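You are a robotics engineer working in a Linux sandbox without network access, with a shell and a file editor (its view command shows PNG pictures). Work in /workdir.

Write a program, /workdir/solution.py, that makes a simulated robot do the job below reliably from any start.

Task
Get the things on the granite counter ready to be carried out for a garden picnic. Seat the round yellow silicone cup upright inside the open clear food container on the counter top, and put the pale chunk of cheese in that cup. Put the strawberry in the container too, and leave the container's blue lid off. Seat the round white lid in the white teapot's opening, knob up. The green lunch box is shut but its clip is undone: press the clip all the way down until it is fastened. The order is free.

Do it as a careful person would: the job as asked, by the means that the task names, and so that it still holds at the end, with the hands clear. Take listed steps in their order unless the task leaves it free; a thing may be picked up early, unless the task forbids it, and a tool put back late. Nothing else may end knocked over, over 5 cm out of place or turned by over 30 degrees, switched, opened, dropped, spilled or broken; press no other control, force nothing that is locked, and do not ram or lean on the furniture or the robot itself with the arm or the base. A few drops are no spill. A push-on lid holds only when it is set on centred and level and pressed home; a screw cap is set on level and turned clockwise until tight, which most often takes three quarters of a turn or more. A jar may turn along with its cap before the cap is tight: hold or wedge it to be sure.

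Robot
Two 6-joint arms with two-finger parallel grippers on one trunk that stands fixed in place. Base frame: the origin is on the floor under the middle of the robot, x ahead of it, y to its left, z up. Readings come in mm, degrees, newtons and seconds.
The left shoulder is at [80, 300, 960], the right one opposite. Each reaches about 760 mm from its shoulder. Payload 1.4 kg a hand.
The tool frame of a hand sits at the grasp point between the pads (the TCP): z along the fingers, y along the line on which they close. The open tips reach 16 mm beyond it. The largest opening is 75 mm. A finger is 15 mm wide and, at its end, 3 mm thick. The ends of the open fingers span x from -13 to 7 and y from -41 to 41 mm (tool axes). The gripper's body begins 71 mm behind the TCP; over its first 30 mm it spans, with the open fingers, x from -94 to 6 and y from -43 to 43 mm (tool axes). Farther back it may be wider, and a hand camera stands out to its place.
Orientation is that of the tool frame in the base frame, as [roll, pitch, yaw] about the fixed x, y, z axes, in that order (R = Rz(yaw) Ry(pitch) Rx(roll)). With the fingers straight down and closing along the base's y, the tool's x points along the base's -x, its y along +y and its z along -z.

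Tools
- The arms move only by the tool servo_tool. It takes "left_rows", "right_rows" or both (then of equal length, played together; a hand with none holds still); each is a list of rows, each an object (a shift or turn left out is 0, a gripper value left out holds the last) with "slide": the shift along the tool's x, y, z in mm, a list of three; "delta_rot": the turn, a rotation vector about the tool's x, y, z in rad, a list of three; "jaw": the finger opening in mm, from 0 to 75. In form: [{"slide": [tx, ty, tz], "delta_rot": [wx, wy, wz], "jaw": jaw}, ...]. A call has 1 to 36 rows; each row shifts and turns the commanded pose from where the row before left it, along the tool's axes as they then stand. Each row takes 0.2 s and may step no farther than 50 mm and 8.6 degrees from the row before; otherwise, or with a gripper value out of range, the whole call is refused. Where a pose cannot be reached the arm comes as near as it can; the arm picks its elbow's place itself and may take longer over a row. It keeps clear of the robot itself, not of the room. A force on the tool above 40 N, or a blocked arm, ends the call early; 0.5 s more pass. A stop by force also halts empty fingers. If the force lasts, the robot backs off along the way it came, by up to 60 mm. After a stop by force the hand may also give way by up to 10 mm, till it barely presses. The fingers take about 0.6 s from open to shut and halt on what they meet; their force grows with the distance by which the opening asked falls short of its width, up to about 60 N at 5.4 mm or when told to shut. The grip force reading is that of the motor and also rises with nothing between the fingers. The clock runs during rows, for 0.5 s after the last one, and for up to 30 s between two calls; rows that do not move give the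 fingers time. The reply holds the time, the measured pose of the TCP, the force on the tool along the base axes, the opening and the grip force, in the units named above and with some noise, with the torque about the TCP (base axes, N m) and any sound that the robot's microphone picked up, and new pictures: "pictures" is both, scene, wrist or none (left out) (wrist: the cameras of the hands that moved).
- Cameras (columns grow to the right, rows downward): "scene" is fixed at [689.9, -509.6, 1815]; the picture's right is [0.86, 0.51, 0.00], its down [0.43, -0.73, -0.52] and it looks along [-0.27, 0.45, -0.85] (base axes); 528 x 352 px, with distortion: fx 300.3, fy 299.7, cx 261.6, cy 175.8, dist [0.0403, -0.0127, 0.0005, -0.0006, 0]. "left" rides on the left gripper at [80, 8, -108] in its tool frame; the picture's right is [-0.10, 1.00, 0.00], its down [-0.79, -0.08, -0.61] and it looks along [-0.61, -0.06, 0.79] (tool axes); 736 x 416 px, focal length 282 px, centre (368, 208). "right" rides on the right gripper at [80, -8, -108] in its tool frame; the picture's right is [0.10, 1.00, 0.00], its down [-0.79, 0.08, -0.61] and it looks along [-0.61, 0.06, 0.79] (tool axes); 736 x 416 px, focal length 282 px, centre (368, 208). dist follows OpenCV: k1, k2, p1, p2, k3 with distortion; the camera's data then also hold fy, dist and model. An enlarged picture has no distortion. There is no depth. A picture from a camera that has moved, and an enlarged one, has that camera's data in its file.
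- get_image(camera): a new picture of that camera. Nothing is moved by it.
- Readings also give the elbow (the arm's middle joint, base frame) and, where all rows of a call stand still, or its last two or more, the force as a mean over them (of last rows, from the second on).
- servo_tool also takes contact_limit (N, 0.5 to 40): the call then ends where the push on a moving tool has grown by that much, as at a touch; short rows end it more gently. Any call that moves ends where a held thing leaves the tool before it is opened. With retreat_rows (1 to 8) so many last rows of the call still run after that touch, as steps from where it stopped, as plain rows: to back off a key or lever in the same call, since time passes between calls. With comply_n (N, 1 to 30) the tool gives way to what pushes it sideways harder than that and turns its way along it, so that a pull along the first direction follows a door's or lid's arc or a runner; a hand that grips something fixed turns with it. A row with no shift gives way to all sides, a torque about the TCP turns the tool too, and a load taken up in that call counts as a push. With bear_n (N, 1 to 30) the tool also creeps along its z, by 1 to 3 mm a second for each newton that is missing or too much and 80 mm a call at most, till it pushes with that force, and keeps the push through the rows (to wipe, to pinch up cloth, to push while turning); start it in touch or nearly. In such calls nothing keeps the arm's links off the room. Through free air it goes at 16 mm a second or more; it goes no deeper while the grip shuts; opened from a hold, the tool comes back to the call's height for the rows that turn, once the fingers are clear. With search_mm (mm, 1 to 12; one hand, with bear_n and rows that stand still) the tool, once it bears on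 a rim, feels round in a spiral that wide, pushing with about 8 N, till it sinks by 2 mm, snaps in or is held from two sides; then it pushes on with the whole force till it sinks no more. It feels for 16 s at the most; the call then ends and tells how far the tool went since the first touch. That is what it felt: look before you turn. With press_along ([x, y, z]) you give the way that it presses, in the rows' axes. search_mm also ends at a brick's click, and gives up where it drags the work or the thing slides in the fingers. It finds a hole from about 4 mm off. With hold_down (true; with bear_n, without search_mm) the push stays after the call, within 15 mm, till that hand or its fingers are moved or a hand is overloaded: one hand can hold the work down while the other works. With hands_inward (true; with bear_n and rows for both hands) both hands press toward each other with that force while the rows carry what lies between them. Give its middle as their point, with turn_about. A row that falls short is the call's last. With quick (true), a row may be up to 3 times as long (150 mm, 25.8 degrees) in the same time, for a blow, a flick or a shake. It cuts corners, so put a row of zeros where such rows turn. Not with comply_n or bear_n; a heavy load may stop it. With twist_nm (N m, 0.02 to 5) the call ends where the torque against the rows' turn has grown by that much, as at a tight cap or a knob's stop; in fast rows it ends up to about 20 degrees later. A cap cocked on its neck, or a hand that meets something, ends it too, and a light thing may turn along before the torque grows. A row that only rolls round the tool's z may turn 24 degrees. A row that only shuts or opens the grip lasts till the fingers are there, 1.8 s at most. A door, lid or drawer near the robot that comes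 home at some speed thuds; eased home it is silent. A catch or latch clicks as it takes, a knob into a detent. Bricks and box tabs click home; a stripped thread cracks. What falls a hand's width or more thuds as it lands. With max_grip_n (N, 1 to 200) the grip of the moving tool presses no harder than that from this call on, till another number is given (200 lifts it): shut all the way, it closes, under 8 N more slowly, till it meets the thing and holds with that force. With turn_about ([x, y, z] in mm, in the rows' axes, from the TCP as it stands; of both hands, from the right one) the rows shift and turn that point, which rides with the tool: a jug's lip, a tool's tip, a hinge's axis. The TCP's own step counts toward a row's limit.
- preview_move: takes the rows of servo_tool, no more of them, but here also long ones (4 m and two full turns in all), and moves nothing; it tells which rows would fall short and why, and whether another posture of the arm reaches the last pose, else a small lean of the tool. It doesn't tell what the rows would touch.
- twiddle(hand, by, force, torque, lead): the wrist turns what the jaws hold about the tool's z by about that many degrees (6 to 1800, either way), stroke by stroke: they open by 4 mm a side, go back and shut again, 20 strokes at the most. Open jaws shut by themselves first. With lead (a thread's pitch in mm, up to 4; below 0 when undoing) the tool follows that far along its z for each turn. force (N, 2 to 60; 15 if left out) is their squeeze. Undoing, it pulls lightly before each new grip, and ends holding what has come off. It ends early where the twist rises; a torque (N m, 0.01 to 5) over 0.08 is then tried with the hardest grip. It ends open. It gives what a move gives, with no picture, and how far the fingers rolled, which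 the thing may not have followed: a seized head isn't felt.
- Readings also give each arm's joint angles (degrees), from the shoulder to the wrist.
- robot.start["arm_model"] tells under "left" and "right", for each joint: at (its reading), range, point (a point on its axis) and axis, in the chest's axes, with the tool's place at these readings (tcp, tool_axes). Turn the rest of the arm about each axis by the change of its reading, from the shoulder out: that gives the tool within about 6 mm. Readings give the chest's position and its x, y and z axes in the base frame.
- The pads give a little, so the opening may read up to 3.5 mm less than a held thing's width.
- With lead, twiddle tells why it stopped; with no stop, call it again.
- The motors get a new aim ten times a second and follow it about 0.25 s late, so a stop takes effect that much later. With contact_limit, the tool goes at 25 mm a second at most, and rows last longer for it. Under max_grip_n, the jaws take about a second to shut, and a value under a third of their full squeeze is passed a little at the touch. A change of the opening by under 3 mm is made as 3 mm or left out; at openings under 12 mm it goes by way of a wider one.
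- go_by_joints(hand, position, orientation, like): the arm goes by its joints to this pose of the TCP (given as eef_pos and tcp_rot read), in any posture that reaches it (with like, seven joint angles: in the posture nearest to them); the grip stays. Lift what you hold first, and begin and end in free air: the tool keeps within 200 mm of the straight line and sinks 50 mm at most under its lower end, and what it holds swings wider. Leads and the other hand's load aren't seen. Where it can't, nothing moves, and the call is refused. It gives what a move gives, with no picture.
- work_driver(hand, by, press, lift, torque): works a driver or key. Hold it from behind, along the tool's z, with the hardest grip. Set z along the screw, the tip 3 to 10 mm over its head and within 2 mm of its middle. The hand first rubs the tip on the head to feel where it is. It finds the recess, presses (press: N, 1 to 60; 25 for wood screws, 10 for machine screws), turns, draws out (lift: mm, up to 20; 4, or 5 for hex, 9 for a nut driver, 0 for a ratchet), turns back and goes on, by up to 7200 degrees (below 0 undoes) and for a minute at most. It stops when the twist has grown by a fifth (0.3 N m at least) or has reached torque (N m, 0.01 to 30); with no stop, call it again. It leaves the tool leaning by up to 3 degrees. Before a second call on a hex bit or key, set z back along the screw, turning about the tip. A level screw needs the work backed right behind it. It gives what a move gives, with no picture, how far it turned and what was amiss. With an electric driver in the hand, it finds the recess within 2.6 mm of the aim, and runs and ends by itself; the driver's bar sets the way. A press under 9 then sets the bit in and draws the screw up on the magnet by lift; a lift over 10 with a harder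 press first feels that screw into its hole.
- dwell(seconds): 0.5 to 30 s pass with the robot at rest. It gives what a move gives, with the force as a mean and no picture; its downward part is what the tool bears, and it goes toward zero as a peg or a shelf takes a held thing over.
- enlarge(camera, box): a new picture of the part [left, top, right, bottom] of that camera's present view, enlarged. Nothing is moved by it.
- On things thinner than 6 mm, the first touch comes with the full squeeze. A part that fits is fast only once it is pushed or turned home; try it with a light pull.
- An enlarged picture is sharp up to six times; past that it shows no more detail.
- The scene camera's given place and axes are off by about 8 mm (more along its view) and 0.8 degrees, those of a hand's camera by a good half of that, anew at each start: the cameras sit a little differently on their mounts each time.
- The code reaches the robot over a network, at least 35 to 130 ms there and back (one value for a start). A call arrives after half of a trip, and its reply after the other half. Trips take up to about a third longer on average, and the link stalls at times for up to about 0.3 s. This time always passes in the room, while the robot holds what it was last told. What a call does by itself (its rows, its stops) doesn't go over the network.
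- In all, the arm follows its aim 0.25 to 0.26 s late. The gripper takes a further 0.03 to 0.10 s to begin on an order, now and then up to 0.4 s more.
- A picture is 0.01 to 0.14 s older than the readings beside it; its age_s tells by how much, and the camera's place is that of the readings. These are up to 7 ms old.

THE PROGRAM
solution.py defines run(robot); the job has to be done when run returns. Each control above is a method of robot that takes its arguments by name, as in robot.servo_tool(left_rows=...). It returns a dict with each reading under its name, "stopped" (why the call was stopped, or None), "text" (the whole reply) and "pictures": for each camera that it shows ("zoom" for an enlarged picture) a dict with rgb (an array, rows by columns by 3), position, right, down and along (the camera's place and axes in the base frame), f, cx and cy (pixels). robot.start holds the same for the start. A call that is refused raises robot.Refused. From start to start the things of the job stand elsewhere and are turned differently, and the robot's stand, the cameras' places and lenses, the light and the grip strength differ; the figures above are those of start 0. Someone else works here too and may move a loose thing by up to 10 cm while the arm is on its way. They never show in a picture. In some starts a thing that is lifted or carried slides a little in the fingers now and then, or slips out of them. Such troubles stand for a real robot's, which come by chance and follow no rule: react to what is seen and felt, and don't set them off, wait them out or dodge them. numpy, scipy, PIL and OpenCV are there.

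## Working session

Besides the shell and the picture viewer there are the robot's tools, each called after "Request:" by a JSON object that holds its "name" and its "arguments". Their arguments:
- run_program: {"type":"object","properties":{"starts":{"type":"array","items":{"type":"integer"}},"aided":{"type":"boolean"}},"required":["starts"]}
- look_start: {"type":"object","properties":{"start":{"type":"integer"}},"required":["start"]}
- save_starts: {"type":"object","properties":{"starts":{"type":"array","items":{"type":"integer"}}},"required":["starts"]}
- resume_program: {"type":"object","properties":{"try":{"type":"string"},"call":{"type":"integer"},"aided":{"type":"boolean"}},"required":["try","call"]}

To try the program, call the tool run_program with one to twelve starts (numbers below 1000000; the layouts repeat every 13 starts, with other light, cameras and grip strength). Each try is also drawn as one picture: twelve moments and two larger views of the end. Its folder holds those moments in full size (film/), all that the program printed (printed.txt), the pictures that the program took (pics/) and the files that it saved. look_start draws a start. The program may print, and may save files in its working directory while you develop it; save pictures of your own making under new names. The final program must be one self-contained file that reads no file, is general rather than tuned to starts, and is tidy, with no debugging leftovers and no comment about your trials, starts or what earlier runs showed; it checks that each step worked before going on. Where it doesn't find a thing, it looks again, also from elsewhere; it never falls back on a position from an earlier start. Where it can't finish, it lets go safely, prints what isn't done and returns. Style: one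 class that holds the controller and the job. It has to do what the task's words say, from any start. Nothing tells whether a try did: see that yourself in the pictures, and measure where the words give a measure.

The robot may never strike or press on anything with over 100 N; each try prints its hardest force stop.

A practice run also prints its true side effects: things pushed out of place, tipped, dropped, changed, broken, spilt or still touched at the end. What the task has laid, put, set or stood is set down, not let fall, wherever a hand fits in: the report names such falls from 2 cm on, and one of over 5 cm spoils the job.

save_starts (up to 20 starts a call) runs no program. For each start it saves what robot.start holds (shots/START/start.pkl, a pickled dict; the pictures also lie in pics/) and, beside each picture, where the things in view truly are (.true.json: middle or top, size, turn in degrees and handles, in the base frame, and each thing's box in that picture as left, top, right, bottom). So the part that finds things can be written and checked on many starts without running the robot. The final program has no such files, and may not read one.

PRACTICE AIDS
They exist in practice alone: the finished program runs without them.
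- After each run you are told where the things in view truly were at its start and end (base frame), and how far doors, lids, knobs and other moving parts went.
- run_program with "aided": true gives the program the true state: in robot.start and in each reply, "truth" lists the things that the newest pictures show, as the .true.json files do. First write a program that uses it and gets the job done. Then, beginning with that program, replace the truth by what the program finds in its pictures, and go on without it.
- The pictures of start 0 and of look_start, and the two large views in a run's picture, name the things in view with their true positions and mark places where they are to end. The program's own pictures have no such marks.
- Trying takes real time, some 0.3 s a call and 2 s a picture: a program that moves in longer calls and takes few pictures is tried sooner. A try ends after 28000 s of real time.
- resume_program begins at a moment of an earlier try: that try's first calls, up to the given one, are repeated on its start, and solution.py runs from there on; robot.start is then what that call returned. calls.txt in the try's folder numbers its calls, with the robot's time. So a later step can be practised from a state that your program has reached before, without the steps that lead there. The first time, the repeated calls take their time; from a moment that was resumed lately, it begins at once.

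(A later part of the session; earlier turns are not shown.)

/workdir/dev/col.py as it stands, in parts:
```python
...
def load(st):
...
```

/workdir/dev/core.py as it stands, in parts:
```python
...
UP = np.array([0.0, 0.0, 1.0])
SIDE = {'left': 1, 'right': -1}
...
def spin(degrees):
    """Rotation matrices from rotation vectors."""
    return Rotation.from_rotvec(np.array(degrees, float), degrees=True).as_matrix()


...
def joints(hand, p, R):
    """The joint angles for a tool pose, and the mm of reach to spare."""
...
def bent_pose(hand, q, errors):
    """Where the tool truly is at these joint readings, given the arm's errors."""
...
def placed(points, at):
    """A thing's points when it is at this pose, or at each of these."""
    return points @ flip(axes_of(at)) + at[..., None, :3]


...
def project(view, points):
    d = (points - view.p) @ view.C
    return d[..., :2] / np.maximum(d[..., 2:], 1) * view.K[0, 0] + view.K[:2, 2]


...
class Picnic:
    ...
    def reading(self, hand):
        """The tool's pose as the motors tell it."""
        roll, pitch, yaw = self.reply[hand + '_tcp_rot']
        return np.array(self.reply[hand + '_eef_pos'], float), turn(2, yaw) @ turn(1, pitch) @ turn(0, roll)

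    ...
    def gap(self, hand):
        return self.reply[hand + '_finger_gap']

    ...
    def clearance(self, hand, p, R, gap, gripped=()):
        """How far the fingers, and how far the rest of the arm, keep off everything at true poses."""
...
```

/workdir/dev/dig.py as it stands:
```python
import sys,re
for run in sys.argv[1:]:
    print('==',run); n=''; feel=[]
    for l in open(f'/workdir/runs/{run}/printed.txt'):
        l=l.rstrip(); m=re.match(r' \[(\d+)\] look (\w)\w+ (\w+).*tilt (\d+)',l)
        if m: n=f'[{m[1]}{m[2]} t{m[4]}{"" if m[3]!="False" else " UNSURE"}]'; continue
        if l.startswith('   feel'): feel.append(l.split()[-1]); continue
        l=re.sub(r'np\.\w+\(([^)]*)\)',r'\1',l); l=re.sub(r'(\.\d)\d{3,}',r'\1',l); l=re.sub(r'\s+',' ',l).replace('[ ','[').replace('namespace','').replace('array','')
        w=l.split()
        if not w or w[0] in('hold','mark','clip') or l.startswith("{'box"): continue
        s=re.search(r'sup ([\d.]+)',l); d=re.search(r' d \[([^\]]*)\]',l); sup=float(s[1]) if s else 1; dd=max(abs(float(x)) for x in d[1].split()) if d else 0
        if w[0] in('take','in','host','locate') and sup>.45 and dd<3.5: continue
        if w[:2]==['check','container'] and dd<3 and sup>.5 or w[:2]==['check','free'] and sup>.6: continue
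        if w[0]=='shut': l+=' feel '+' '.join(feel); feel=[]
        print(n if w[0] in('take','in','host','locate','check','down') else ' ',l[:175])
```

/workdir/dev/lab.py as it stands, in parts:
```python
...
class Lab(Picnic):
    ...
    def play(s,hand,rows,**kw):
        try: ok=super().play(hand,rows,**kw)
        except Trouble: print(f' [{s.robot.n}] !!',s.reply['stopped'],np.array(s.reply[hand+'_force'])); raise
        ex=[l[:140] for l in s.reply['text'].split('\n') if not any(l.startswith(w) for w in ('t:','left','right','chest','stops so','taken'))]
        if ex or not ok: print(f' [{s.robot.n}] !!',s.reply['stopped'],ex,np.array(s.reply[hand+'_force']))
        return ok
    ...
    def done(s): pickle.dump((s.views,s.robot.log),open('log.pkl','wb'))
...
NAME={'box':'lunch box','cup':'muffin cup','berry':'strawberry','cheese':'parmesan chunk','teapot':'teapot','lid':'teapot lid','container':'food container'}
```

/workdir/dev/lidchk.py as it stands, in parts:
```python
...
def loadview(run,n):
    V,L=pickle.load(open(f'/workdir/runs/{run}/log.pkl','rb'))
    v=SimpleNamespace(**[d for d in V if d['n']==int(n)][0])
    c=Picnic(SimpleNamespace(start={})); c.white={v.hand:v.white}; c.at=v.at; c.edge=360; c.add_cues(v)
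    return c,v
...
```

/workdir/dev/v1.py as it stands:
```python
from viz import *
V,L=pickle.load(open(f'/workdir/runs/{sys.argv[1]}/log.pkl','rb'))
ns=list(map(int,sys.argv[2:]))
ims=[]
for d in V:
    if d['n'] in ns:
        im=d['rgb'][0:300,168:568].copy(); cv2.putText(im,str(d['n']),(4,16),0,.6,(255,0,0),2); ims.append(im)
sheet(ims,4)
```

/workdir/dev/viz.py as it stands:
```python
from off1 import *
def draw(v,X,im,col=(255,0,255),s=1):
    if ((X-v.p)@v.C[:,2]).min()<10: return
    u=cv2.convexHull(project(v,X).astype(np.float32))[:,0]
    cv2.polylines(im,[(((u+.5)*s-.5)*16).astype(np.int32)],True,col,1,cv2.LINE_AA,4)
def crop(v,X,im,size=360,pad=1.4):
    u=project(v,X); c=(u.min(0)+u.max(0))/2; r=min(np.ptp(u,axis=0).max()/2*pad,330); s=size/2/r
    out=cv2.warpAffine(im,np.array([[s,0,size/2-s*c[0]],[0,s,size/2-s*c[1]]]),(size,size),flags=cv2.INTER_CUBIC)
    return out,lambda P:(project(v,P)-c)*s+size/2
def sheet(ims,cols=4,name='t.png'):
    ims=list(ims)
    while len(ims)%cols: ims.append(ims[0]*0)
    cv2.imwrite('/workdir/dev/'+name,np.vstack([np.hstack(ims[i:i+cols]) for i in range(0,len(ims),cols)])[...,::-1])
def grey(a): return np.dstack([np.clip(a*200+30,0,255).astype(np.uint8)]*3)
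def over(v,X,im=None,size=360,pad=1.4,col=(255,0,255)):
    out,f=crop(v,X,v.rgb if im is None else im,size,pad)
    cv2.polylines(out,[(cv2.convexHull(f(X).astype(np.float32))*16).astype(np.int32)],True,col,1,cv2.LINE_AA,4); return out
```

```bash
cd /workdir/dev; python3 dig.py 040_start12 | sed -n '1,/^  berry/p' | cut -c1-170 | head -50; python3 dig.py 040_start5 | sed -n '1,/^  berry/p' | cut -c1-170 | head -30
```

```text
== 040_start12
  lid (risk=1.5, hand='right', pinch=31, yaw=200.0, goal=([725.9, -331.1, 1024.5, -0. , 0. , 156.7]))
   shut lid gap 18.9 29.6 TRUE [570. -153. 934.] 100.0 0 feel 
   put risk 0.9 [0. 0. 110.5]
[46r t53]  host teapot [784.5 -345.8 972.9] [0. 0. 0.] d [58.6 -14.7 0. ] sup 0.51 fill 0.93 gap 18.9 29.5 TRUE [780. -344. 973.] -1.0 0
  TROUBLE there is no room to set the lid down
   put risk 0.7 None
[48r t46]  down lid [600.7 -312.3 933.1] [-0.1 -2.2 168.9] d [7.4 0.7 -2.9] sup 0.00 gap 18.6 29.4 TRUE [597. -312. 935.] 68.0 1
[62r t41]  locate teapot [790.4 -348.6 972.9] [0. 0. 150.] d [5.8 -2.8 0. ] sup 0.71 TRUE [786. -347. 973.] 4.0 0
[64r t32]  locate lid [597.9 -312. 934. ] [0. 0. 168.9] d [-3.6 0.3 0. ] sup 0.94 TRUE [597. -312. 934.] 68.0 0
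  lid (risk=3.2, hand='right', pinch=35, yaw=180.0, goal=([790.4, -348.6, 1024.5, -0. , 0. , 176.3]))
   shut lid gap 18.9 28.4 TRUE [597. -311. 934.] 69.0 0 feel 
   put risk 3.2 [0. 0. 110.5]
[76r t53]  down lid [789.8 -346.6 1050. ] [-0.1 -1.2 176.9] d [-0.2 1.9 5.5] sup 0.00 gap 18.9 28.1 TRUE [787. -346. 1050.] 66.0 0
[91r t63]  check teapot [792.9 -348. 973. ] [0. 0. 150.] d [2.5 0.6 0.1] sup 0.51 TRUE [788. -347. 973.] 4.0 0
[93r t65]  check teapot [792.7 -348.8 972.7] [0. 0. 150.] d [2.4 -0.2 -0.2] sup 0.44 TRUE [788. -347. 973.] 4.0 0
[93r t65]  check lid [788.8 -347.9 1043.4] [1.5 6.8 0. ] d [-3.9 1.2 0.5] sup 0.35 fill 0.50 TRUE [790. -346. 1044.] 67.0 7
[95r t72]  check teapot [792.9 -348.5 972.4] [0. 0. 150.] d [2.5 0.1 -0.5] sup 0.54 TRUE [788. -347. 973.] 4.0 0
[95r t72]  check lid [788.8 -347.7 1043.3] [1.7 6.7 0. ] d [-3.9 1.5 0.4] sup 0.34 fill 0.26 TRUE [790. -346. 1044.] 67.0 7
  TROUBLE the lid did not stay where it was put
[99r t68]  check teapot [790. -349.2 975.9] [0. 0. 150.] d [-2.6 0.3 3. ] sup 0.53 TRUE [788. -348. 973.] 3.0 0
[101r t66]  check teapot [792.8 -349.3 972.6] [0. 0. 150.] d [0.3 0.1 -0.3] sup 0.39 TRUE [788. -348. 973.] 3.0 0
[101r t66]  check lid [791.3 -348.9 1042. ] [3.3 10.6 0. ] d [-4.9 1.7 -0.7] sup 0.35 fill 0.61 TRUE [789. -347. 1044.] 66.0 7
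[103r t70]  check teapot [792.3 -349.9 972.6] [0. 0. 150.] d [-0.3 -0.4 -0.3] sup 0.48 TRUE [788. -348. 973.] 3.0 0
[103r t70]  check lid [791.4 -348.5 1043.2] [3.1 6.8 0. ] d [-3.6 2. 0.4] sup 0.30 fill 0.45 TRUE [789. -347. 1044.] 66.0 7
  lid (risk=inf, hand='left', pinch=0, yaw=0.0, goal=([792.6, -349.5, 1024.5, 0. , 0. , -57.3]))
  relay inf [599.9 -149.8 916. 0. 0. -95.7]
  TROUBLE the lid cannot be reached
[107r t68]  check teapot [792.6 -349.8 972.8] [0. 0. 150.] d [-0.1 0.1 -0.1] sup 0.52 TRUE [788. -349. 973.] 2.0 0
[109r t71]  check teapot [792.4 -350.3 972.8] [0. 0. 150.] d [-0.3 -0.4 -0.1] sup 0.43 TRUE [788. -349. 973.] 2.0 0
[109r t71]  check lid [793.4 -349.2 1043.2] [1.8 8.3 0. ] d [-2.2 1.3 0.5] sup 0.36 fill 0.43 TRUE [789. -347. 1044.] 65.0 7
[111r t65]  check teapot [793.1 -350. 972.5] [0. 0. 150.] d [0.3 -0.1 -0.4] sup 0.36 TRUE [788. -349. 973.] 2.0 0
[111r t65]  check lid [790.8 -349.1 1043.7] [1.9 6.7 0. ] d [-4.3 1.5 0.8] sup 0.36 fill 0.60 TRUE [789. -347. 1044.] 65.0 7
  lid (risk=inf, hand='left', pinch=0, yaw=0.0, goal=([792.7, -349.9, 1024.5, -0. , 0. , 141.2]))
  relay inf [599.3 -99.2 916. 0. 0. 129. ]
  TROUBLE the lid cannot be reached
[113r t51]  locate teapot [788.4 -351.6 972.9] [0. 0. 150.] d [-4.3 -1.7 0. ] sup 0.39 TRUE [778. -349. 979.] -2.0 8
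[115r t45]  locate teapot [788.8 -351.6 972.9] [0. 0. 150.] d [-3.9 -1.7 0. ] sup 0.22 TRUE [783. -361. 973.] -18.0 0
[117r t52]  locate teapot [787.7 -363.5 972.9] [0. 0. 0.] d [-5. -13.6 0. ] sup 0.32 TRUE [783. -361. 973.] -18.0 0
  TROUBLE the teapot was not found
  TROUBLE the teapot was not found
  slide (risk=13.3, hand='left', pinch=204, yaw=167.8, goal=([588.4, -164.1, 916. , 0. , 0. , 171.4]))
   [180] !! None [] [-12.5 5.6 -1.9]
   [181] !! None [] [-20.2 9. -4.3]
   [182] !! None [] [-18.1 7.2 -3. ]
   [183] !! None [] [-15.7 7. -3.3]
   [184] !! None [] [-11.2 4.7 -2.8]
   [185] !! None [] [1.3 -0.4 -2.3]
   [186] !! None [] [1. 1. -5.5]
   [187] !! None [] [-0.4 0.7 -1.6]
== 040_start5
  lid (risk=0.5, hand='right', pinch=23, yaw=200.0, goal=([649.3, -172.4, 1024.5, -0. , -0. , -167.7]))
   shut lid gap 18.7 27.9 TRUE [507. -126. 934.] -154.0 0 feel 
   put risk 0.2 [0. 0. 110.5]
[45r t57]  host teapot [648.5 -172.3 972.9] [0. 0. 273.] d [-0.8 0.1 0. ] sup 0.00 fill 0.28 gap 18.7 28.2 TRUE [650. -166. 973.] -90.0 0
  TROUBLE the teapot is not where it was
   put risk 1.5 None
[50r t55]  down lid [539. -198.3 934.1] [0.7 -3.2 -173.4] d [13.3 3.2 -1.8] sup 0.00 gap 18.7 27.8 TRUE [537. -194. 935.] -166.0 1
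[61r t29]  locate lid [536. -197.1 934. ] [0. 0. -173.4] d [-4.2 1. 0. ] sup 0.96 TRUE [537. -194. 934.] -166.0 0
  lid (risk=0.6, hand='right', pinch=22, yaw=10.0, goal=([649.1, -172.1, 1024.5, 0. , 0. , 11.9]))
   shut lid gap 18.7 27.9 TRUE [537. -194. 934.] -166.0 0 feel 
   put risk 0.2 [0. 0. 110.5]
[76r t56]  host teapot [647. -172.8 972.9] [0. 0. 273.] d [-2.1 -0.7 0. ] sup 0.00 fill 0.26 gap 18.7 28.1 TRUE [650. -166. 973.] -90.0 0
  TROUBLE the teapot is not where it was
   put risk 1.5 None
[83r t55]  down lid [534.8 -140.4 933.5] [1.3 -3. 20.8] d [10.1 4. -2.4] sup 0.00 gap 18.7 28.0 TRUE [533. -139. 934.] -154.0 1
[95r t29]  locate lid [532. -141.6 934. ] [0. 0. 20.8] d [-3.9 -1.6 0. ] sup 0.94 TRUE [533. -139. 934.] -154.0 0
  lid (risk=0.6, hand='right', pinch=23, yaw=190.0, goal=([649.7, -173. , 1024.5, 0. , 0. , -167.8]))
   shut lid gap 18.3 27.3 TRUE [534. -140. 934.] -154.0 0 feel 
   put risk 0.2 [0. 0. 110.5]
[109r t57]  host teapot [647.8 -172.8 972.9] [0. 0. 273.] d [-1.9 0.2 0. ] sup 0.00 fill 0.25 gap 18.3 26.5 TRUE [650. -166. 973.] -90.0 0
  TROUBLE the teapot is not where it was
   put risk 1.5 None
[116r t56]  down lid [538.1 -190.8 934. ] [0.8 -3.1 -166.5] d [13.5 4.2 -1.9] sup 0.00 gap 18.3 26.6 TRUE [536. -189. 934.] -152.0 1
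[127r t29]  locate lid [535.3 -191.8 934. ] [0. 0. -166.5] d [-3.9 -1.3 0. ] sup 0.96 TRUE [536. -189. 934.] -152.0 0
  lid (risk=0.6, hand='right', pinch=23, yaw=190.0, goal=([649.6, -173. , 1024.5, 0. , 0. , -167.7]))
   shut lid gap 18.7 26.2 TRUE [536. -189. 934.] -152.0 0 feel 
   put risk 0.2 [0. 0. 110.5]
[141r t56]  host teapot [647.5 -172.4 972.9] [0. 0. 273.] d [-2.1 0.6 0. ] sup 0.00 fill 0.27 gap 18.7 26.9 TRUE [650. -166. 973.] -90.0 0
  TROUBLE the teapot is not where it was
```

```bash
cd /workdir/dev && cat > v4.py <<'E'
from viz import *
# whole views with the believed things drawn in: RUN:n ...
ims=[]; C={}
for a in sys.argv[1:]:
    run,ns=a.split(':')
    if run not in C: C[run]=pickle.load(open(f'/workdir/runs/{run}/log.pkl','rb'))[0]
    for n in ns.split(','):
        v=SimpleNamespace(**[d for d in C[run] if d['n']==int(n)][0]); im=v.rgb.copy()
        for k,at in v.at.items():
            draw(v,placed(THINGS[k].hull,at),im)
            if k=='teapot':
                X=placed(THINGS[k].extras[:,:3],at)
                for u,d in zip(project(v,X),(X-v.p)@v.C[:,2]):
                    if d>10: cv2.circle(im,tuple(u.astype(int).tolist()),3,(0,255,0),-1)
        cv2.putText(im,run[:3]+run[9:]+':'+n,(4,22),0,.7,(255,0,0),2); ims.append(cv2.resize(im,None,fx=.7,fy=.7,interpolation=cv2.INTER_AREA))
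sheet(ims,3)
E
python3 v4.py 040_start12:34,44,46,62 040_start5:45,76; python3 showlog.py 040_start12 44 50 | cut -c1-200; cat showlog.py | head -12; python3 - <<'E'
import pickle
V,L=pickle.load(open('/workdir/runs/040_start12/log.pkl','rb'))
last=None
for n,name,kw,r in L:
    for a in r.get('truth',[]):
        if a['name']=='teapot' and (a['centre'],a['yaw'])!=last: last=(a['centre'],a['yaw']); print(n,last,a['tilt'],end='; ')
E
```

```text
44 get_image right
45 r 7 [ 615.6 -318.  1117.4] [  2.2  37.3  36.   55.6 107.7  15.6] F [-11.4  -0.2  -8.5] 18.9 29.5
46 get_image right
47 r 5 [ 585.1 -311.5  996.1] [ 1.  25.1 79.7 29.6 99.3  8. ] F [8.8 0.5 1.3] 18.9 29.2
48 get_image right
49 r 6 [ 592.  -315.3  991.2] [  1.7  15.6 116.3 -26.7 101.6   3. ] F [ 3.8 -0.2  0. ] 18.9 29.6
50 r 1 [ 590.6 -314.4  989.4] [  2.1  15.6 117.1 -28.  102.4   3. ] F [ 0.5 -1.1  1.9] 18.9 29.6
import pickle,sys,numpy as np
sys.path.insert(0,'/workdir/dev')
np.set_printoptions(suppress=True,precision=1,linewidth=220)
V,L=pickle.load(open(f'/workdir/runs/{sys.argv[1]}/log.pkl','rb')); a,b=int(sys.argv[2]),int(sys.argv[3])
for n,name,kw,r in L:
    if not a<=n<=b: continue
    ex=[l[:110] for l in r['text'].split('\n') if not any(l.startswith(w) for w in ('t:','left','right','chest','stops so','taken'))]
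    h='left' if 'left_rows' in kw else 'right' if 'right_rows' in kw else None
    if h: print(n,h[0],len(kw[h+'_rows']),np.array(r[h+'_eef_pos']),np.delete(r[h+'_joint angles'],2),'F',np.array(r[h+'_force']),r[h+'_finger_gap'],r[h+'_gripper_force'],*ex)
    else: print(n,name,kw.get('camera',''),*ex)
1 ([721.0, -330.0, 973.0], 4.0) 0; 33 ([780.0, -344.0, 973.0], -1.0) 0; 61 ([786.0, -347.0, 973.0], 4.0) 0; 78 ([788.0, -347.0, 973.0], 4.0) 0; 84 ([787.0, -347.0, 974.0], 4.0) 1; 85 ([788.0, -347.0, 973.0], 4.0) 0; 89 ([789.0, -347.0, 974.0], 4.0) 1; 90 ([788.0, -347.0, 973.0], 4.0) 0; 96 ([787.0, -348.0, 974.0], 3.0) 0; 98 ([788.0, -348.0, 973.0], 3.0) 0; 104 ([788.0, -349.0, 973.0], 2.0) 0; 112 ([779.0, -349.0, 978.0], -2.0) 8; 113 ([778.0, -349.0, 979.0], -2.0) 8; 114 ([783.0, -361.0, 973.0], -18.0) 0; 
```

View /workdir/dev/t.png

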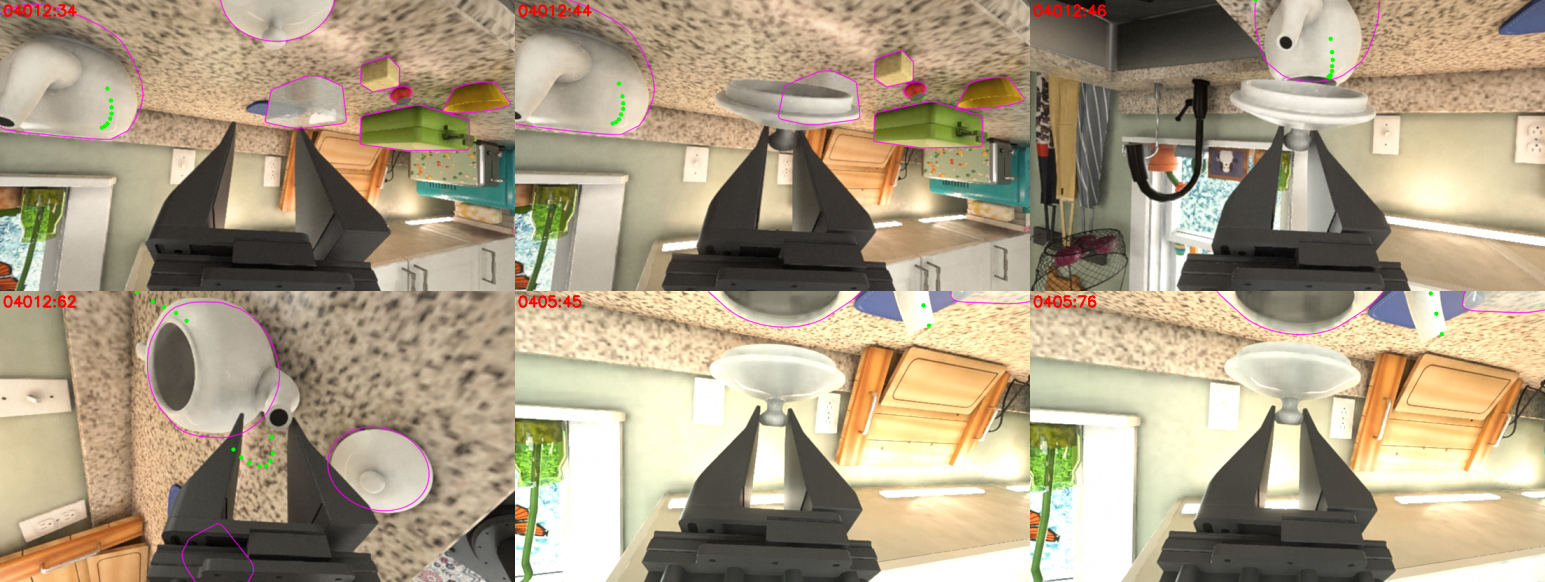

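```bash
cd /workdir/dev && grep -m1 "{'box" ../runs/040_start12/printed.txt | cut -c1-400; cat > pathchk.py <<'E'
from lab import *
import sys
run,n0,name=sys.argv[1],int(sys.argv[2]),sys.argv[3]
V,L=pickle.load(open(f'/workdir/runs/{run}/log.pkl','rb'))
c=Lab(SimpleNamespace(start=None,Refused=Exception),f'/workdir/runs/{run}/surveyed.pkl')
i=[k for k,l in enumerate(L) if l[0]==n0][0]; c.reply=L[i-1][3]; kw=L[i][2]; h='left' if 'left_rows' in kw else 'right'
T=[a for a in c.reply['truth'] if a['name']==NAME[name]]
if len(sys.argv)>4: c.at[name][5]=float(sys.argv[4])
c.at={name:c.at[name]}
p,R=c.reading(h); print(c.at,T and T[0]['centre'])
for row in kw[h+'_rows']:
    p=p+R@row.get('slide',[0,0,0]); R=R@spin(np.degrees(row.get('delta_rot',[0,0,0])))
    P,RR=bent_pose(h,joints(h,p,R)[0],c.errors[h]); print(P,np.array(c.clearance(h,P[None],RR[None],40,('counter',))).ravel(),end=' | ')
print(L[i][3][h+'_force'])
E
python3 pathchk.py 040_start12 33 teapot 4
```

```text
{'box': array([734.2, 318.9,  89.6]), 'cup': array([580. , 188.4,   0. ]), 'berry': array([633.3, 105. ,   0. ]), 'cheese': array([604.4,  15.3,  74.1]), 'teapot': array([ 725.9, -331.1,    6. ]), 'lid': array([ 571.5, -153. ,    0. ]), 'container': array([728.5,  -9.6, 167.9])}
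{'teapot': array([ 725.9, -331.1,  914. ,    0. ,    0. ,    4. ])} [721.0, -330.0, 973.0]
[ 371.9 -391.8 1096.8] [242.5 278. ] | [ 395.8 -379.9 1090. ] [223.9 264.8] | [ 418.9 -365.9 1083.3] [207.2 250.4] | [ 440.9 -349.7 1076.7] [191.8 236.1] | [ 461.7 -331.5 1070.2] [178.1 222.8] | [ 481.1 -311.4 1063.9] [166.4 210. ] | [ 498.8 -289.4 1057.7] [157.2 197.8] | [ 514.9 -265.8 1051.7] [150.9 187. ] | [ 529.1 -240.6 1045.8] [ 89.2 177.4] | [ 541.3 -214.1 1040.1] [106.7 166.3] | [ 551.3 -186.3 1034.5] [129.1 149.7] | [ 559.2 -157.5 1029.1] [129.6 134.3] | [-0.5, -0.4, 1.0]
```

```bash
cd /workdir/dev && python3 dig.py 040_start3 | sed -n '/^  berry/,/^  cup/p' | cut -c1-160 | head -24; python3 dig.py 040_start5 | sed -n '/^  berry/,/^  cheese/p' | cut -c1-160 | head -32; cat > feel.py <<'E'
import pickle,sys
for run in sys.argv[1:]:
    V,L=pickle.load(open(f'/workdir/runs/{run}/log.pkl','rb')); s=''; last=0
    for n,name,kw,r in L:
        if kw.get('max_grip_n')==200:
            h='left' if 'left_rows' in kw else 'right'
            if n!=last+1: s+=f'\n{run[4:]} [{n}] '
            last=n; s+=f"{kw[h+'_rows'][2]['jaw']}>{r[h+'_finger_gap']}:{r[h+'_gripper_force']} "
    print(s[1:])
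E
python3 feel.py 040_start3 040_start5 040_start2 040_start12
```

```text
  berry (risk=6.1, hand='left', pinch=16, yaw=340.0, goal=([668.4, 149.5, 931.4, 7.6, -6.8, -24.4]))
  relay 6.2 [459.9 120.9 916. 0. 0. 147.2]
[123l t39]  take berry [462.2 135.3 925.6] [0. 0. 340.] d [-0.6 0.4 0. ] sup 0.45 fill 0.86 TRUE [467. 134. 928.] 0.0 23
   shut berry gap 26.4 2.0 TRUE [467. 135. 928.] 0.0 23 feel 
   put risk 9.1 [21.8 -8.2 17.8]
  TROUBLE the hand did not get to its place
   put risk 1.6 None
[151l t40]  in hand berry [505.6 139.8 939.5] [-0.3 -0.1 -33.5] d [0. 0. 0.] sup 0.36 fill 0.88 gap 26.4 1.3 TRUE [509. 139. 942.] -13.0 23
[151l t40]  down berry [505.8 140.1 928.6] [-0.2 0.1 -33.5] d [-0. -0.3 1. ] sup 0.00 gap 26.4 1.9 TRUE [509. 139. 931.] -13.0 23
[158l t40]  locate container [655.2 129. 942.8] [0. 0. 121.7] d [-4.9 6.7 0. ] sup 0.68 TRUE [657. 131. 943.] 123.0 0
  berry (risk=9.5, hand='left', pinch=14, yaw=340.0, goal=([656.4, 156.1, 921.1, 9.9, -9.4, -40.2]))
  relay 7.3 [389.9 72.8 916. 0. 0. 144.4]
[168l t25]  take berry [506.4 139.4 925.6] [0. 0. 160.] d [0. -0.1 0. ] sup 0.40 fill 0.70 TRUE [509. 139. 928.] -13.0 23
   shut berry gap 22.2 5.5 TRUE [509. 140. 928.] -12.0 23 feel 
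   put risk 0.0 None
[188l t25]  in hand berry [389.2 73.6 941.5] [-0.1 -0. 139.9] d [0. 0. 0.] sup 0.38 fill 0.68 gap 22.2 5.2 TRUE [393. 74. 944.] -32.0 22
[188l t25]  down berry [389. 73.1 926. ] [-0.4 -0.6 139.9] d [-0.7 0.2 -1.6] sup 0.00 gap 22.2 4.8 TRUE [393. 74. 929.] -32.0 23
  berry (risk=6.9, hand='left', pinch=23, yaw=160.0, goal=([688.3, 110.9, 930.4, -0.4, 2.9, 162.2]))
[196l t48]  take berry [388.2 72.4 925.6] [0. 0. 160.] d [-1. -0.6 0. ] sup 0.40 fill 0.54 TRUE [393. 74. 928.] -32.0 23
[199l t55]  take berry [392.2 71.5 925.6] [0. 0. 160.] d [4. -1. 0.] sup 0.38 fill 0.80 TRUE [393. 74. 928.] -32.0 23
[202l t55 UNSURE]  take berry [400.8 69.3 926.3] [0. 0. 160.] d [12.6 -3.2 0.8] sup 0.40 fill 0.92 TRUE [393. 74. 928.] -32.0 23
  TROUBLE the berry is not where it was
  berry (risk=6.8, hand='left', pinch=17, yaw=140.0, goal=([687.8, 111.2, 927.4, -9.1, -9.3, 158.6]))
  relay 6.8 [388.7 66.7 916. 0. 0. 29.1]
  berry (risk=6.9, hand='left', pinch=20, yaw=350.0, goal=([652.9, 44.6, 925.6, 1.9, -1.6, -4.4]))
  relay 7.0 [497.7 213.4 916. 0. 0. -17.7]
[226l t50]  take berry [451.5 230.7 925.6] [0. 0. 350.] d [-0.2 0.3 0. ] sup 0.43 fill 0.81 TRUE [453. 232. 928.] -64.0 23
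[229l t50]  take berry [449.2 231.8 925.6] [0. 0. 350.] d [-2.2 1.2 0. ] sup 0.24 fill 0.85 TRUE [453. 232. 928.] -64.0 23
   shut berry gap 21.8 5.5 TRUE [453. 233. 928.] -64.0 23 feel 
   put risk 6.3 [37.1 -18.5 12.6]
[247l t57]  in hand berry [659.1 45. 1018.3] [4.8 -10.9 -33.7] d [-0. -0. 0.3] sup 0.42 fill 0.87 gap 21.8 5.7 TRUE [660. 47. 1021.] -91.0 27
[247l t57]  host container [700.6 88.8 942.8] [0. 0. 106.6] d [85.2 44. 0. ] sup 0.32 fill 0.42 gap 21.8 5.7 TRUE [616. 47. 943.] -161.0 0
  TROUBLE the container is not where it was
   put risk 1.8 None
[253l t50]  down berry [523.3 15.8 926.4] [-0.1 -0.2 -11.6] d [-0.2 -1.1 -1.1] sup 0.00 gap 21.8 5.9 TRUE [524. 18. 929.] -65.0 23
[262l t31]  check berry [524.5 15.7 928.6] [0. 0. -11.6] d [1.2 -0.1 3. ] sup 0.33 fill 0.42 TRUE [525. 18. 928.] -66.0 23
[264l t41]  check berry [524. 15.1 928.6] [0. 0. -11.6] d [0.6 -0.7 3. ] sup 0.48 fill 0.42 TRUE [525. 18. 928.] -66.0 23
  berry (risk=6.5, hand='left', pinch=18, yaw=350.0, goal=([648.1, 41.7, 929.5, 4. , -7.3, -36.4]))
  relay 6.5 [481.6 -15.7 916. 0. 0. -60.5]
[266l t43]  take berry [524.4 16.5 925.6] [0. 0. 350.] d [0.4 1.4 0. ] sup 0.37 fill 0.53 TRUE [525. 18. 928.] -66.0 23
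[270l t45]  take berry [524.1 17.1 925.6] [0. 0. 350.] d [0.1 2. 0. ] sup 0.29 fill 0.65 TRUE [525. 18. 928.] -66.0 23
[273l t44]  take berry [524.2 17.3 925.6] [0. 0. 350.] d [0.2 2.3 0. ] sup 0.23 fill 0.69 TRUE [525. 18. 928.] -66.0 23
   [287] !! stopped in row 5 (left hand): the held thing left the tool; the commanded pose is now the measured one ['stopped in row 5 (left hand): the held thin
   shut berry gap 22.6 2.4 TRUE [525. 20. 928.] -65.0 23 feel 
   put risk 7.7 [35.6 -18.6 10.8]
[292l t57]  host container [713.8 50.7 942.8] [0. 0. 142.] d [99. 5.5 0. ] sup 0.14 fill 0.55 gap 22.6 2.4 TRUE [616. 47. 943.] -161.0 0
[301l t52]  in hand berry [653.4 38.8 966.1] [-1.2 -7.9 -7.2] d [0. 0. 0.] sup 0.23 fill 0.18 gap 22.6 2.7 TRUE [652. 41. 969.] -65.0 30
[301l t52]  host container [618.8 42.4 942.8] [0. 0. 12.5] d [4. -2.8 0. ] sup 0.80 fill 0.40 gap 22.6 2.7 TRUE [616. 47. 943.] -161.0 0
   put risk 6.8 [29.4 -7.5 15.9]
[308l t50]  host container [615. 44.8 942.8] [0. 0. 19.4] d [-3.8 2.4 0. ] sup 0.68 fill 0.23 gap 22.6 2.2 TRUE [616. 47. 943.] -161.0 0
   put risk 5.9 [-16.5 -25.7 17.4]
[313l t49]  in hand berry [609.6 16.3 968.1] [-8.7 4.4 -47.3] d [0. 0. 0.3] sup 0.42 fill 0.85 gap 22.6 2.5 TRUE [610. 20. 971.] -101.0 31
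[313l t49]  down berry [608.7 17.5 943.8] [-7.8 6.2 -47.2] d [-0.5 0.8 1. ] sup 0.00 gap 22.6 2.6 TRUE [609. 21. 947.] -100.0 30
[324l t33]  check berry [606.5 15.1 928.6] [0. 0. -48.] d [-0.6 -0.8 0. ] sup 0.47 fill 0.23 TRUE [607. 19. 932.] -105.0 23
[327r t38]  check berry [607.5 17.3 928.6] [0. 0. -47.9] d [0.4 1.5 0. ] sup 0.42 fill 0.53 TRUE [607. 19. 932.] -105.0 23
[330l t33]  check berry [607.9 17. 928.6] [0. 0. -47.6] d [0.6 1.4 0. ] sup 0.41 fill 0.37 TRUE [607. 19. 932.] -105.0 23
start3 [124] 29.0>29.0:0.0 28.5>29.0:0.1 28.0>28.0:0.1 27.5>28.0:0.2 27.0>27.2:1.0 26.5>26.4:2.0 
start3 [169] 29.0>28.4:0.2 28.5>28.4:0.0 28.0>27.6:0.4 27.5>27.6:0.1 27.0>26.6:0.1 26.5>26.6:0.1 26.0>25.6:0.1 25.5>25.6:0.0 25.0>24.6:0.2 24.5>24.6:0.4 24.0>23.8:1.3 23.5>22.2:5.5 
start3 [216] 29.0>29.2:0.1 28.5>28.2:0.1 28.0>28.2:0.0 27.5>27.2:0.0 27.0>27.2:0.0 26.5>26.2:0.5 26.0>26.2:0.5 25.5>25.2:0.1 25.0>25.2:0.0 24.5>24.4:0.6 24.0>24.4:0.2 23.5>23.6:1.1 23.0>23.2:2.0 
start3 [274] 29.0>29.2:0.1 28.5>28.0:0.1 28.0>28.0:0.1 27.5>27.2:0.0 27.0>27.2:0.1 26.5>26.0:0.1 26.0>26.0:0.1 25.5>25.2:0.1 25.0>25.2:0.1 24.5>24.0:0.5 24.0>24.2:0.3 23.5>23.4:1.1 23.0>21.8:5.7 
start3 [554] 33.0>33.6:0.1 32.5>32.4:0.1 32.0>32.4:0.0 31.5>31.8:2.6 
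start5 [230] 29.0>28.9:0.0 28.5>28.9:0.1 28.0>28.1:0.0 27.5>28.1:0.0 27.0>27.3:0.0 26.5>26.1:0.1 26.0>26.1:0.0 25.5>25.4:0.1 25.0>25.4:0.1 24.5>24.2:0.0 24.0>24.2:0.1 23.5>23.4:1.2 23.0>21.8:5.5 
start5 [274] 29.0>28.9:0.0 28.5>28.9:0.0 28.0>27.7:0.2 27.5>27.7:0.1 27.0>26.5:0.0 26.5>26.5:0.0 26.0>25.7:0.0 25.5>25.7:0.0 25.0>24.6:0.0 24.5>24.6:0.0 24.0>23.8:0.2 23.5>23.8:0.4 23.0>23.0:1.2 22.5>22.6:2.4 
start5 [375] 33.0>33.1:0.1 32.5>32.4:0.0 32.0>32.4:0.0 31.5>32.0:3.3 
start2 [74] 29.0>28.9:0.2 28.5>28.9:0.0 28.0>28.2:1.1 27.5>27.5:2.3 
start2 [133] 39.0>38.4:0.1 38.5>38.4:0.0 38.0>38.4:0.1 37.5>37.7:2.2 
start12 [223] 29.0>29.1:0.0 28.5>29.1:0.0 28.0>28.2:1.2 27.5>27.5:2.3 
start12 [257] 29.0>28.8:0.1 28.5>28.8:0.1 28.0>27.8:0.9 27.5>27.8:0.3 27.0>27.2:1.7 
start12 [345] 39.0>39.4:0.0 38.5>38.4:0.1 38.0>38.4:0.1 37.5>37.8:2.4 
```

```bash
cd /workdir/dev && python3 - <<'E'
import pickle,glob
for run in ('040_start3','040_start5'):
    V,L=pickle.load(open(f'/workdir/runs/{run}/log.pkl','rb')); last=None
    for n,name,kw,r in L:
        for a in r.get('truth',[]):
            if a['name']=='strawberry':
                k=(sorted(a),a['size'] if 'size' in a else 0)
                if k[0]!=last: print(run,n,a); last=k[0]
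        for l in r['text'].split('\n'):
            if l.startswith('heard'): print(run,n,l,end='; ')
    print()
import numpy as np
for f in sorted(glob.glob('../runs/0[23]*/log.pkl')):
    try: V,L=pickle.load(open(f,'rb'))
    except Exception: continue
    for i,(n,name,kw,r) in enumerate(L):
        if kw.get('max_grip_n',200)<7:
            h='left' if 'left_rows' in kw else 'right'
            print(f[8:18],n,'lim',kw['max_grip_n'],[x.get('jaw') for x in kw[h+'_rows']],'from',L[i-1][3][h+'_finger_gap'],'->',r[h+'_finger_gap'],r[h+'_gripper_force'],[(x[3][h+'_finger_gap'],x[3][h+'_gripper_force']) for x in L[i+1:i+3]])
E
```

```text
040_start3 1 {'name': 'strawberry', 'centre': [467.0, 134.0, 928.0], 'size': [29.0, 29.0, 33.0], 'yaw': 0.0, 'tilt': 23, 'foot_top_z': [906.0, 951.0]}
040_start3 581 heard: click; 
040_start5 1 {'name': 'strawberry', 'centre': [453.0, 232.0, 928.0], 'size': [29.0, 29.0, 33.0], 'yaw': -64.0, 'tilt': 23, 'foot_top_z': [906.0, 951.0]}
040_start5 405 heard: click; 
027_start0 45 lim 4 [0.0, None] from 52.0 -> 27.5 3.1 [(27.5, 2.8), (27.5, 2.4)]
027_start0 112 lim 5 [0.0, None] from 61.7 -> 37.6 7.7 [(37.6, 7.5), (37.6, 8.0)]Traceback (most recent call last):
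  File "<stdin>", line 19, in <module>
KeyError: 'left_finger_gap'
```

```bash
cd /workdir && python3 dev/showlog.py 040_start2 72 75 | cut -c1-150; cat > solution.py <<'E'
import sys
sys.path.insert(0,'/workdir/dev')
from lab import *
def run(robot):
    c=Lab(robot); h=[h for h in SIDE if robot.start[h+'_finger_gap']>40 and robot.start[h+'_eef_pos'][2]<960][0]
    def g(rows,lim):
        c.play(h,rows,max_grip_n=lim); print(f"{c.gap(h)}:{c.reply[h+'_gripper_force']}",end=' ')
    for lim in (1,1.5,2):
        print('\nlim',lim,end=' | ')
        for start in (34,33,40,52):
            g([{'jaw':start},{},{}],200); g([{'jaw':0},{},{},{}],lim); g([{},{}],lim); print('|',end=' ')
    for k in range(3):
        print('\nstep up',end=' | ')
        g([{'jaw':34+k},{},{}],200)
        for lim in (1,1.5,2,2.5): g([{'jaw':0},{},{},{}],lim)
    g([{'jaw':50},{},{}],200); c.done()
E
```

```text
72 r 1 [560.4  61.  929.7] [ 39.8  51.7  51.5  32.6 111.6  26. ] F [-7.8 -7.  -3.4] 51.7 0.1
73 get_image right
74 r 5 [560.9  61.2 931.4] [ 39.8  51.6  51.3  32.6 111.6  26. ] F [-1.  -0.4 -0.5] 28.9 0.2
75 r 5 [561.   61.1 931.7] [ 39.8  51.6  51.3  32.6 111.6  26. ] F [-0.8 -0.3 -0.5] 28.9 0.0
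```

Request:
{"name": "resume_program", "arguments": {"try": "040_start2", "call": 73}}

```text
start 2: the program ran to its end; ended at 220 s after 52 calls; force stops 0; side effects: strawberry broken; picture: runs/041_start2/film.png
truly, at the start (base frame, mm): muffin cup middle [481.0, 166.0, 930.0], turned -85.0 degrees; food container middle [579.0, -34.0, 943.0], turned 7.0 degrees; parmesan chunk middle [436.0, -98.0, 927.0], turned -79.0 degrees; strawberry middle [559.0, 67.0, 928.0], turned 6.0 degrees; teapot lid middle [467.0, -288.0, 934.0], turned 110.0 degrees; teapot middle [752.0, -237.0, 973.0], turned 20.0 degrees; lunch box clip middle [539.0, 264.0, 976.0], turned to 90.0 degrees (shut 0.0, open 90.0); dishwasher start button middle [426.0, -475.0, 835.0], slid to -0.0 (shut 0.0, open 3.0); lunch box middle [626.0, 264.0, 936.0], turned -90.0 degrees; lunch box lid middle [627.0, 266.0, 982.0], turned to -0.0 degrees (shut 0.0, open 105.0); narrow cabinet drawer middle [631.0, 237.0, 775.0], slid to 0.0 (shut 0.0, open 400.0); dishwasher door middle [455.0, -272.0, 489.0], turned to 0.0 degrees (shut 0.0, open 88.0)
truly, at the end (base frame, mm): muffin cup middle [481.0, 166.0, 930.0], turned -85.0 degrees; food container middle [579.0, -34.0, 943.0], turned 7.0 degrees; parmesan chunk middle [436.0, -98.0, 927.0], turned -79.0 degrees; strawberry middle [560.0, 67.0, 928.0], turned 6.0 degrees; teapot lid middle [754.0, -235.0, 1043.0], turned 133.0 degrees; teapot middle [752.0, -237.0, 973.0], turned 20.0 degrees; lunch box clip middle [539.0, 264.0, 976.0], turned to 90.0 degrees (shut 0.0, open 90.0); lunch box middle [626.0, 264.0, 936.0], turned -90.0 degrees; lunch box lid middle [627.0, 266.0, 982.0], turned to -0.0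 degrees (shut 0.0, open 105.0); lid middle [770.0, -46.0, 919.0], turned -90.0 degrees; narrow cabinet drawer middle [631.0, 237.0, 775.0], slid to 0.0 (shut 0.0, open 400.0); cutting board middle [948.0, 260.0, 986.0], turned -90.0 degrees
truly, parts that move: lunch box clip turns from 0 (shut) to 90 (open) degrees: 90 at the start, 90 to 90 on the way, 90 at the end; dishwasher start button slides from 0 (shut) to 3 (open) mm: -0 at the start, -0 to -0 on the way, -0 at the end; lunch box lid turns from 0 (shut) to 105 (open) degrees: -0 at the start, -0 to -0 on the way, -0 at the end; narrow cabinet drawer slides from 0 (shut) to 400 (open) mm: 0 at the start, 0 to 0 on the way, 0 at the end; dishwasher door turns from 0 (shut) to 88 (open) degrees: 0 at the start, 0 to 0 on the way, 0 at the end; garbage disposal switch turns from -24 (shut) to 24 (open) degrees: -24 at the start, -24 to -24 on the way, -24 at the end

lim 1 | 33.7:0.2 27.2:2.8 27.2:2.6 | 33.3:0.0 26.9:3.7 26.9:3.6 | 40.1:0.1 27.5:2.6 27.5:2.7 | 52.4:0.0 27.9:1.8 27.9:1.8 | 
lim 1.5 | 33.7:0.0 27.9:1.4 27.9:1.8 | 33.0:0.1 26.9:4.6 26.9:4.6 | 39.8:0.1 27.2:2.8 27.2:2.7 | 52.4:0.1 27.5:1.6 27.5:1.8 | 
lim 2 | 33.7:0.1 27.2:3.1 27.2:3.1 | 33.3:0.1 26.9:4.0 26.9:4.1 | 40.1:0.0 27.5:2.7 27.5:2.9 | 52.4:0.0 27.9:1.6 27.9:1.3 | 
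step up | 33.7:0.0 27.2:3.0 27.2:3.0 27.2:2.6 27.2:3.2 
step up | 35.4:0.0 28.6:0.6 25.2:5.0 25.2:5.4 25.2:5.0 
step up | 36.4:0.2 26.5:1.6 26.5:1.0 26.5:2.0 24.1:6.0 50.3:0.0
```

```bash
cd /workdir/dev
python3 v1.py 040_start5 226 229 247 273 && cp t.png /tmp/a.png && python3 v1.py 040_start3 123 151 168 188 && python3 -c "
import cv2,numpy as np
cv2.imwrite('t.png',np.vstack([cv2.imread('/tmp/a.png'),cv2.imread('t.png')]))"; python3 - <<'E'
from lab import *
for run,ns in (('040_start5',(229,273)),('040_start3',(123,168)),('040_start2',(73,))):
    V,L=pickle.load(open(f'/workdir/runs/{run}/log.pkl','rb'))
    for n in ns:
        v=[d for d in V if d['n']==n][0]; h=v['hand']; p,R=v['poses'][h]
        T=[a for l in L if l[0]==n for a in l[3]['truth'] if a['name']=='strawberry'][0]
        f=[l for l in L if l[0]>n and l[2].get('max_grip_n')==200]; m=f[0][0]; rr=[l for l in L if l[0]==m+3][0][3]
        print(run,n,'p',p,'berry in tool',(v['at']['berry'][:3]+13*UP-p)@R,'z tool',R[:,2],'y',R[:,1],'read z at look/feel',[l for l in L if l[0]==n][0][3][h+'_eef_pos'],rr[h+'_eef_pos'],m)
E
```

```text
Traceback (most recent call last):
  File "<stdin>", line 8, in <module>
KeyError: 'left_eef_pos'
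```

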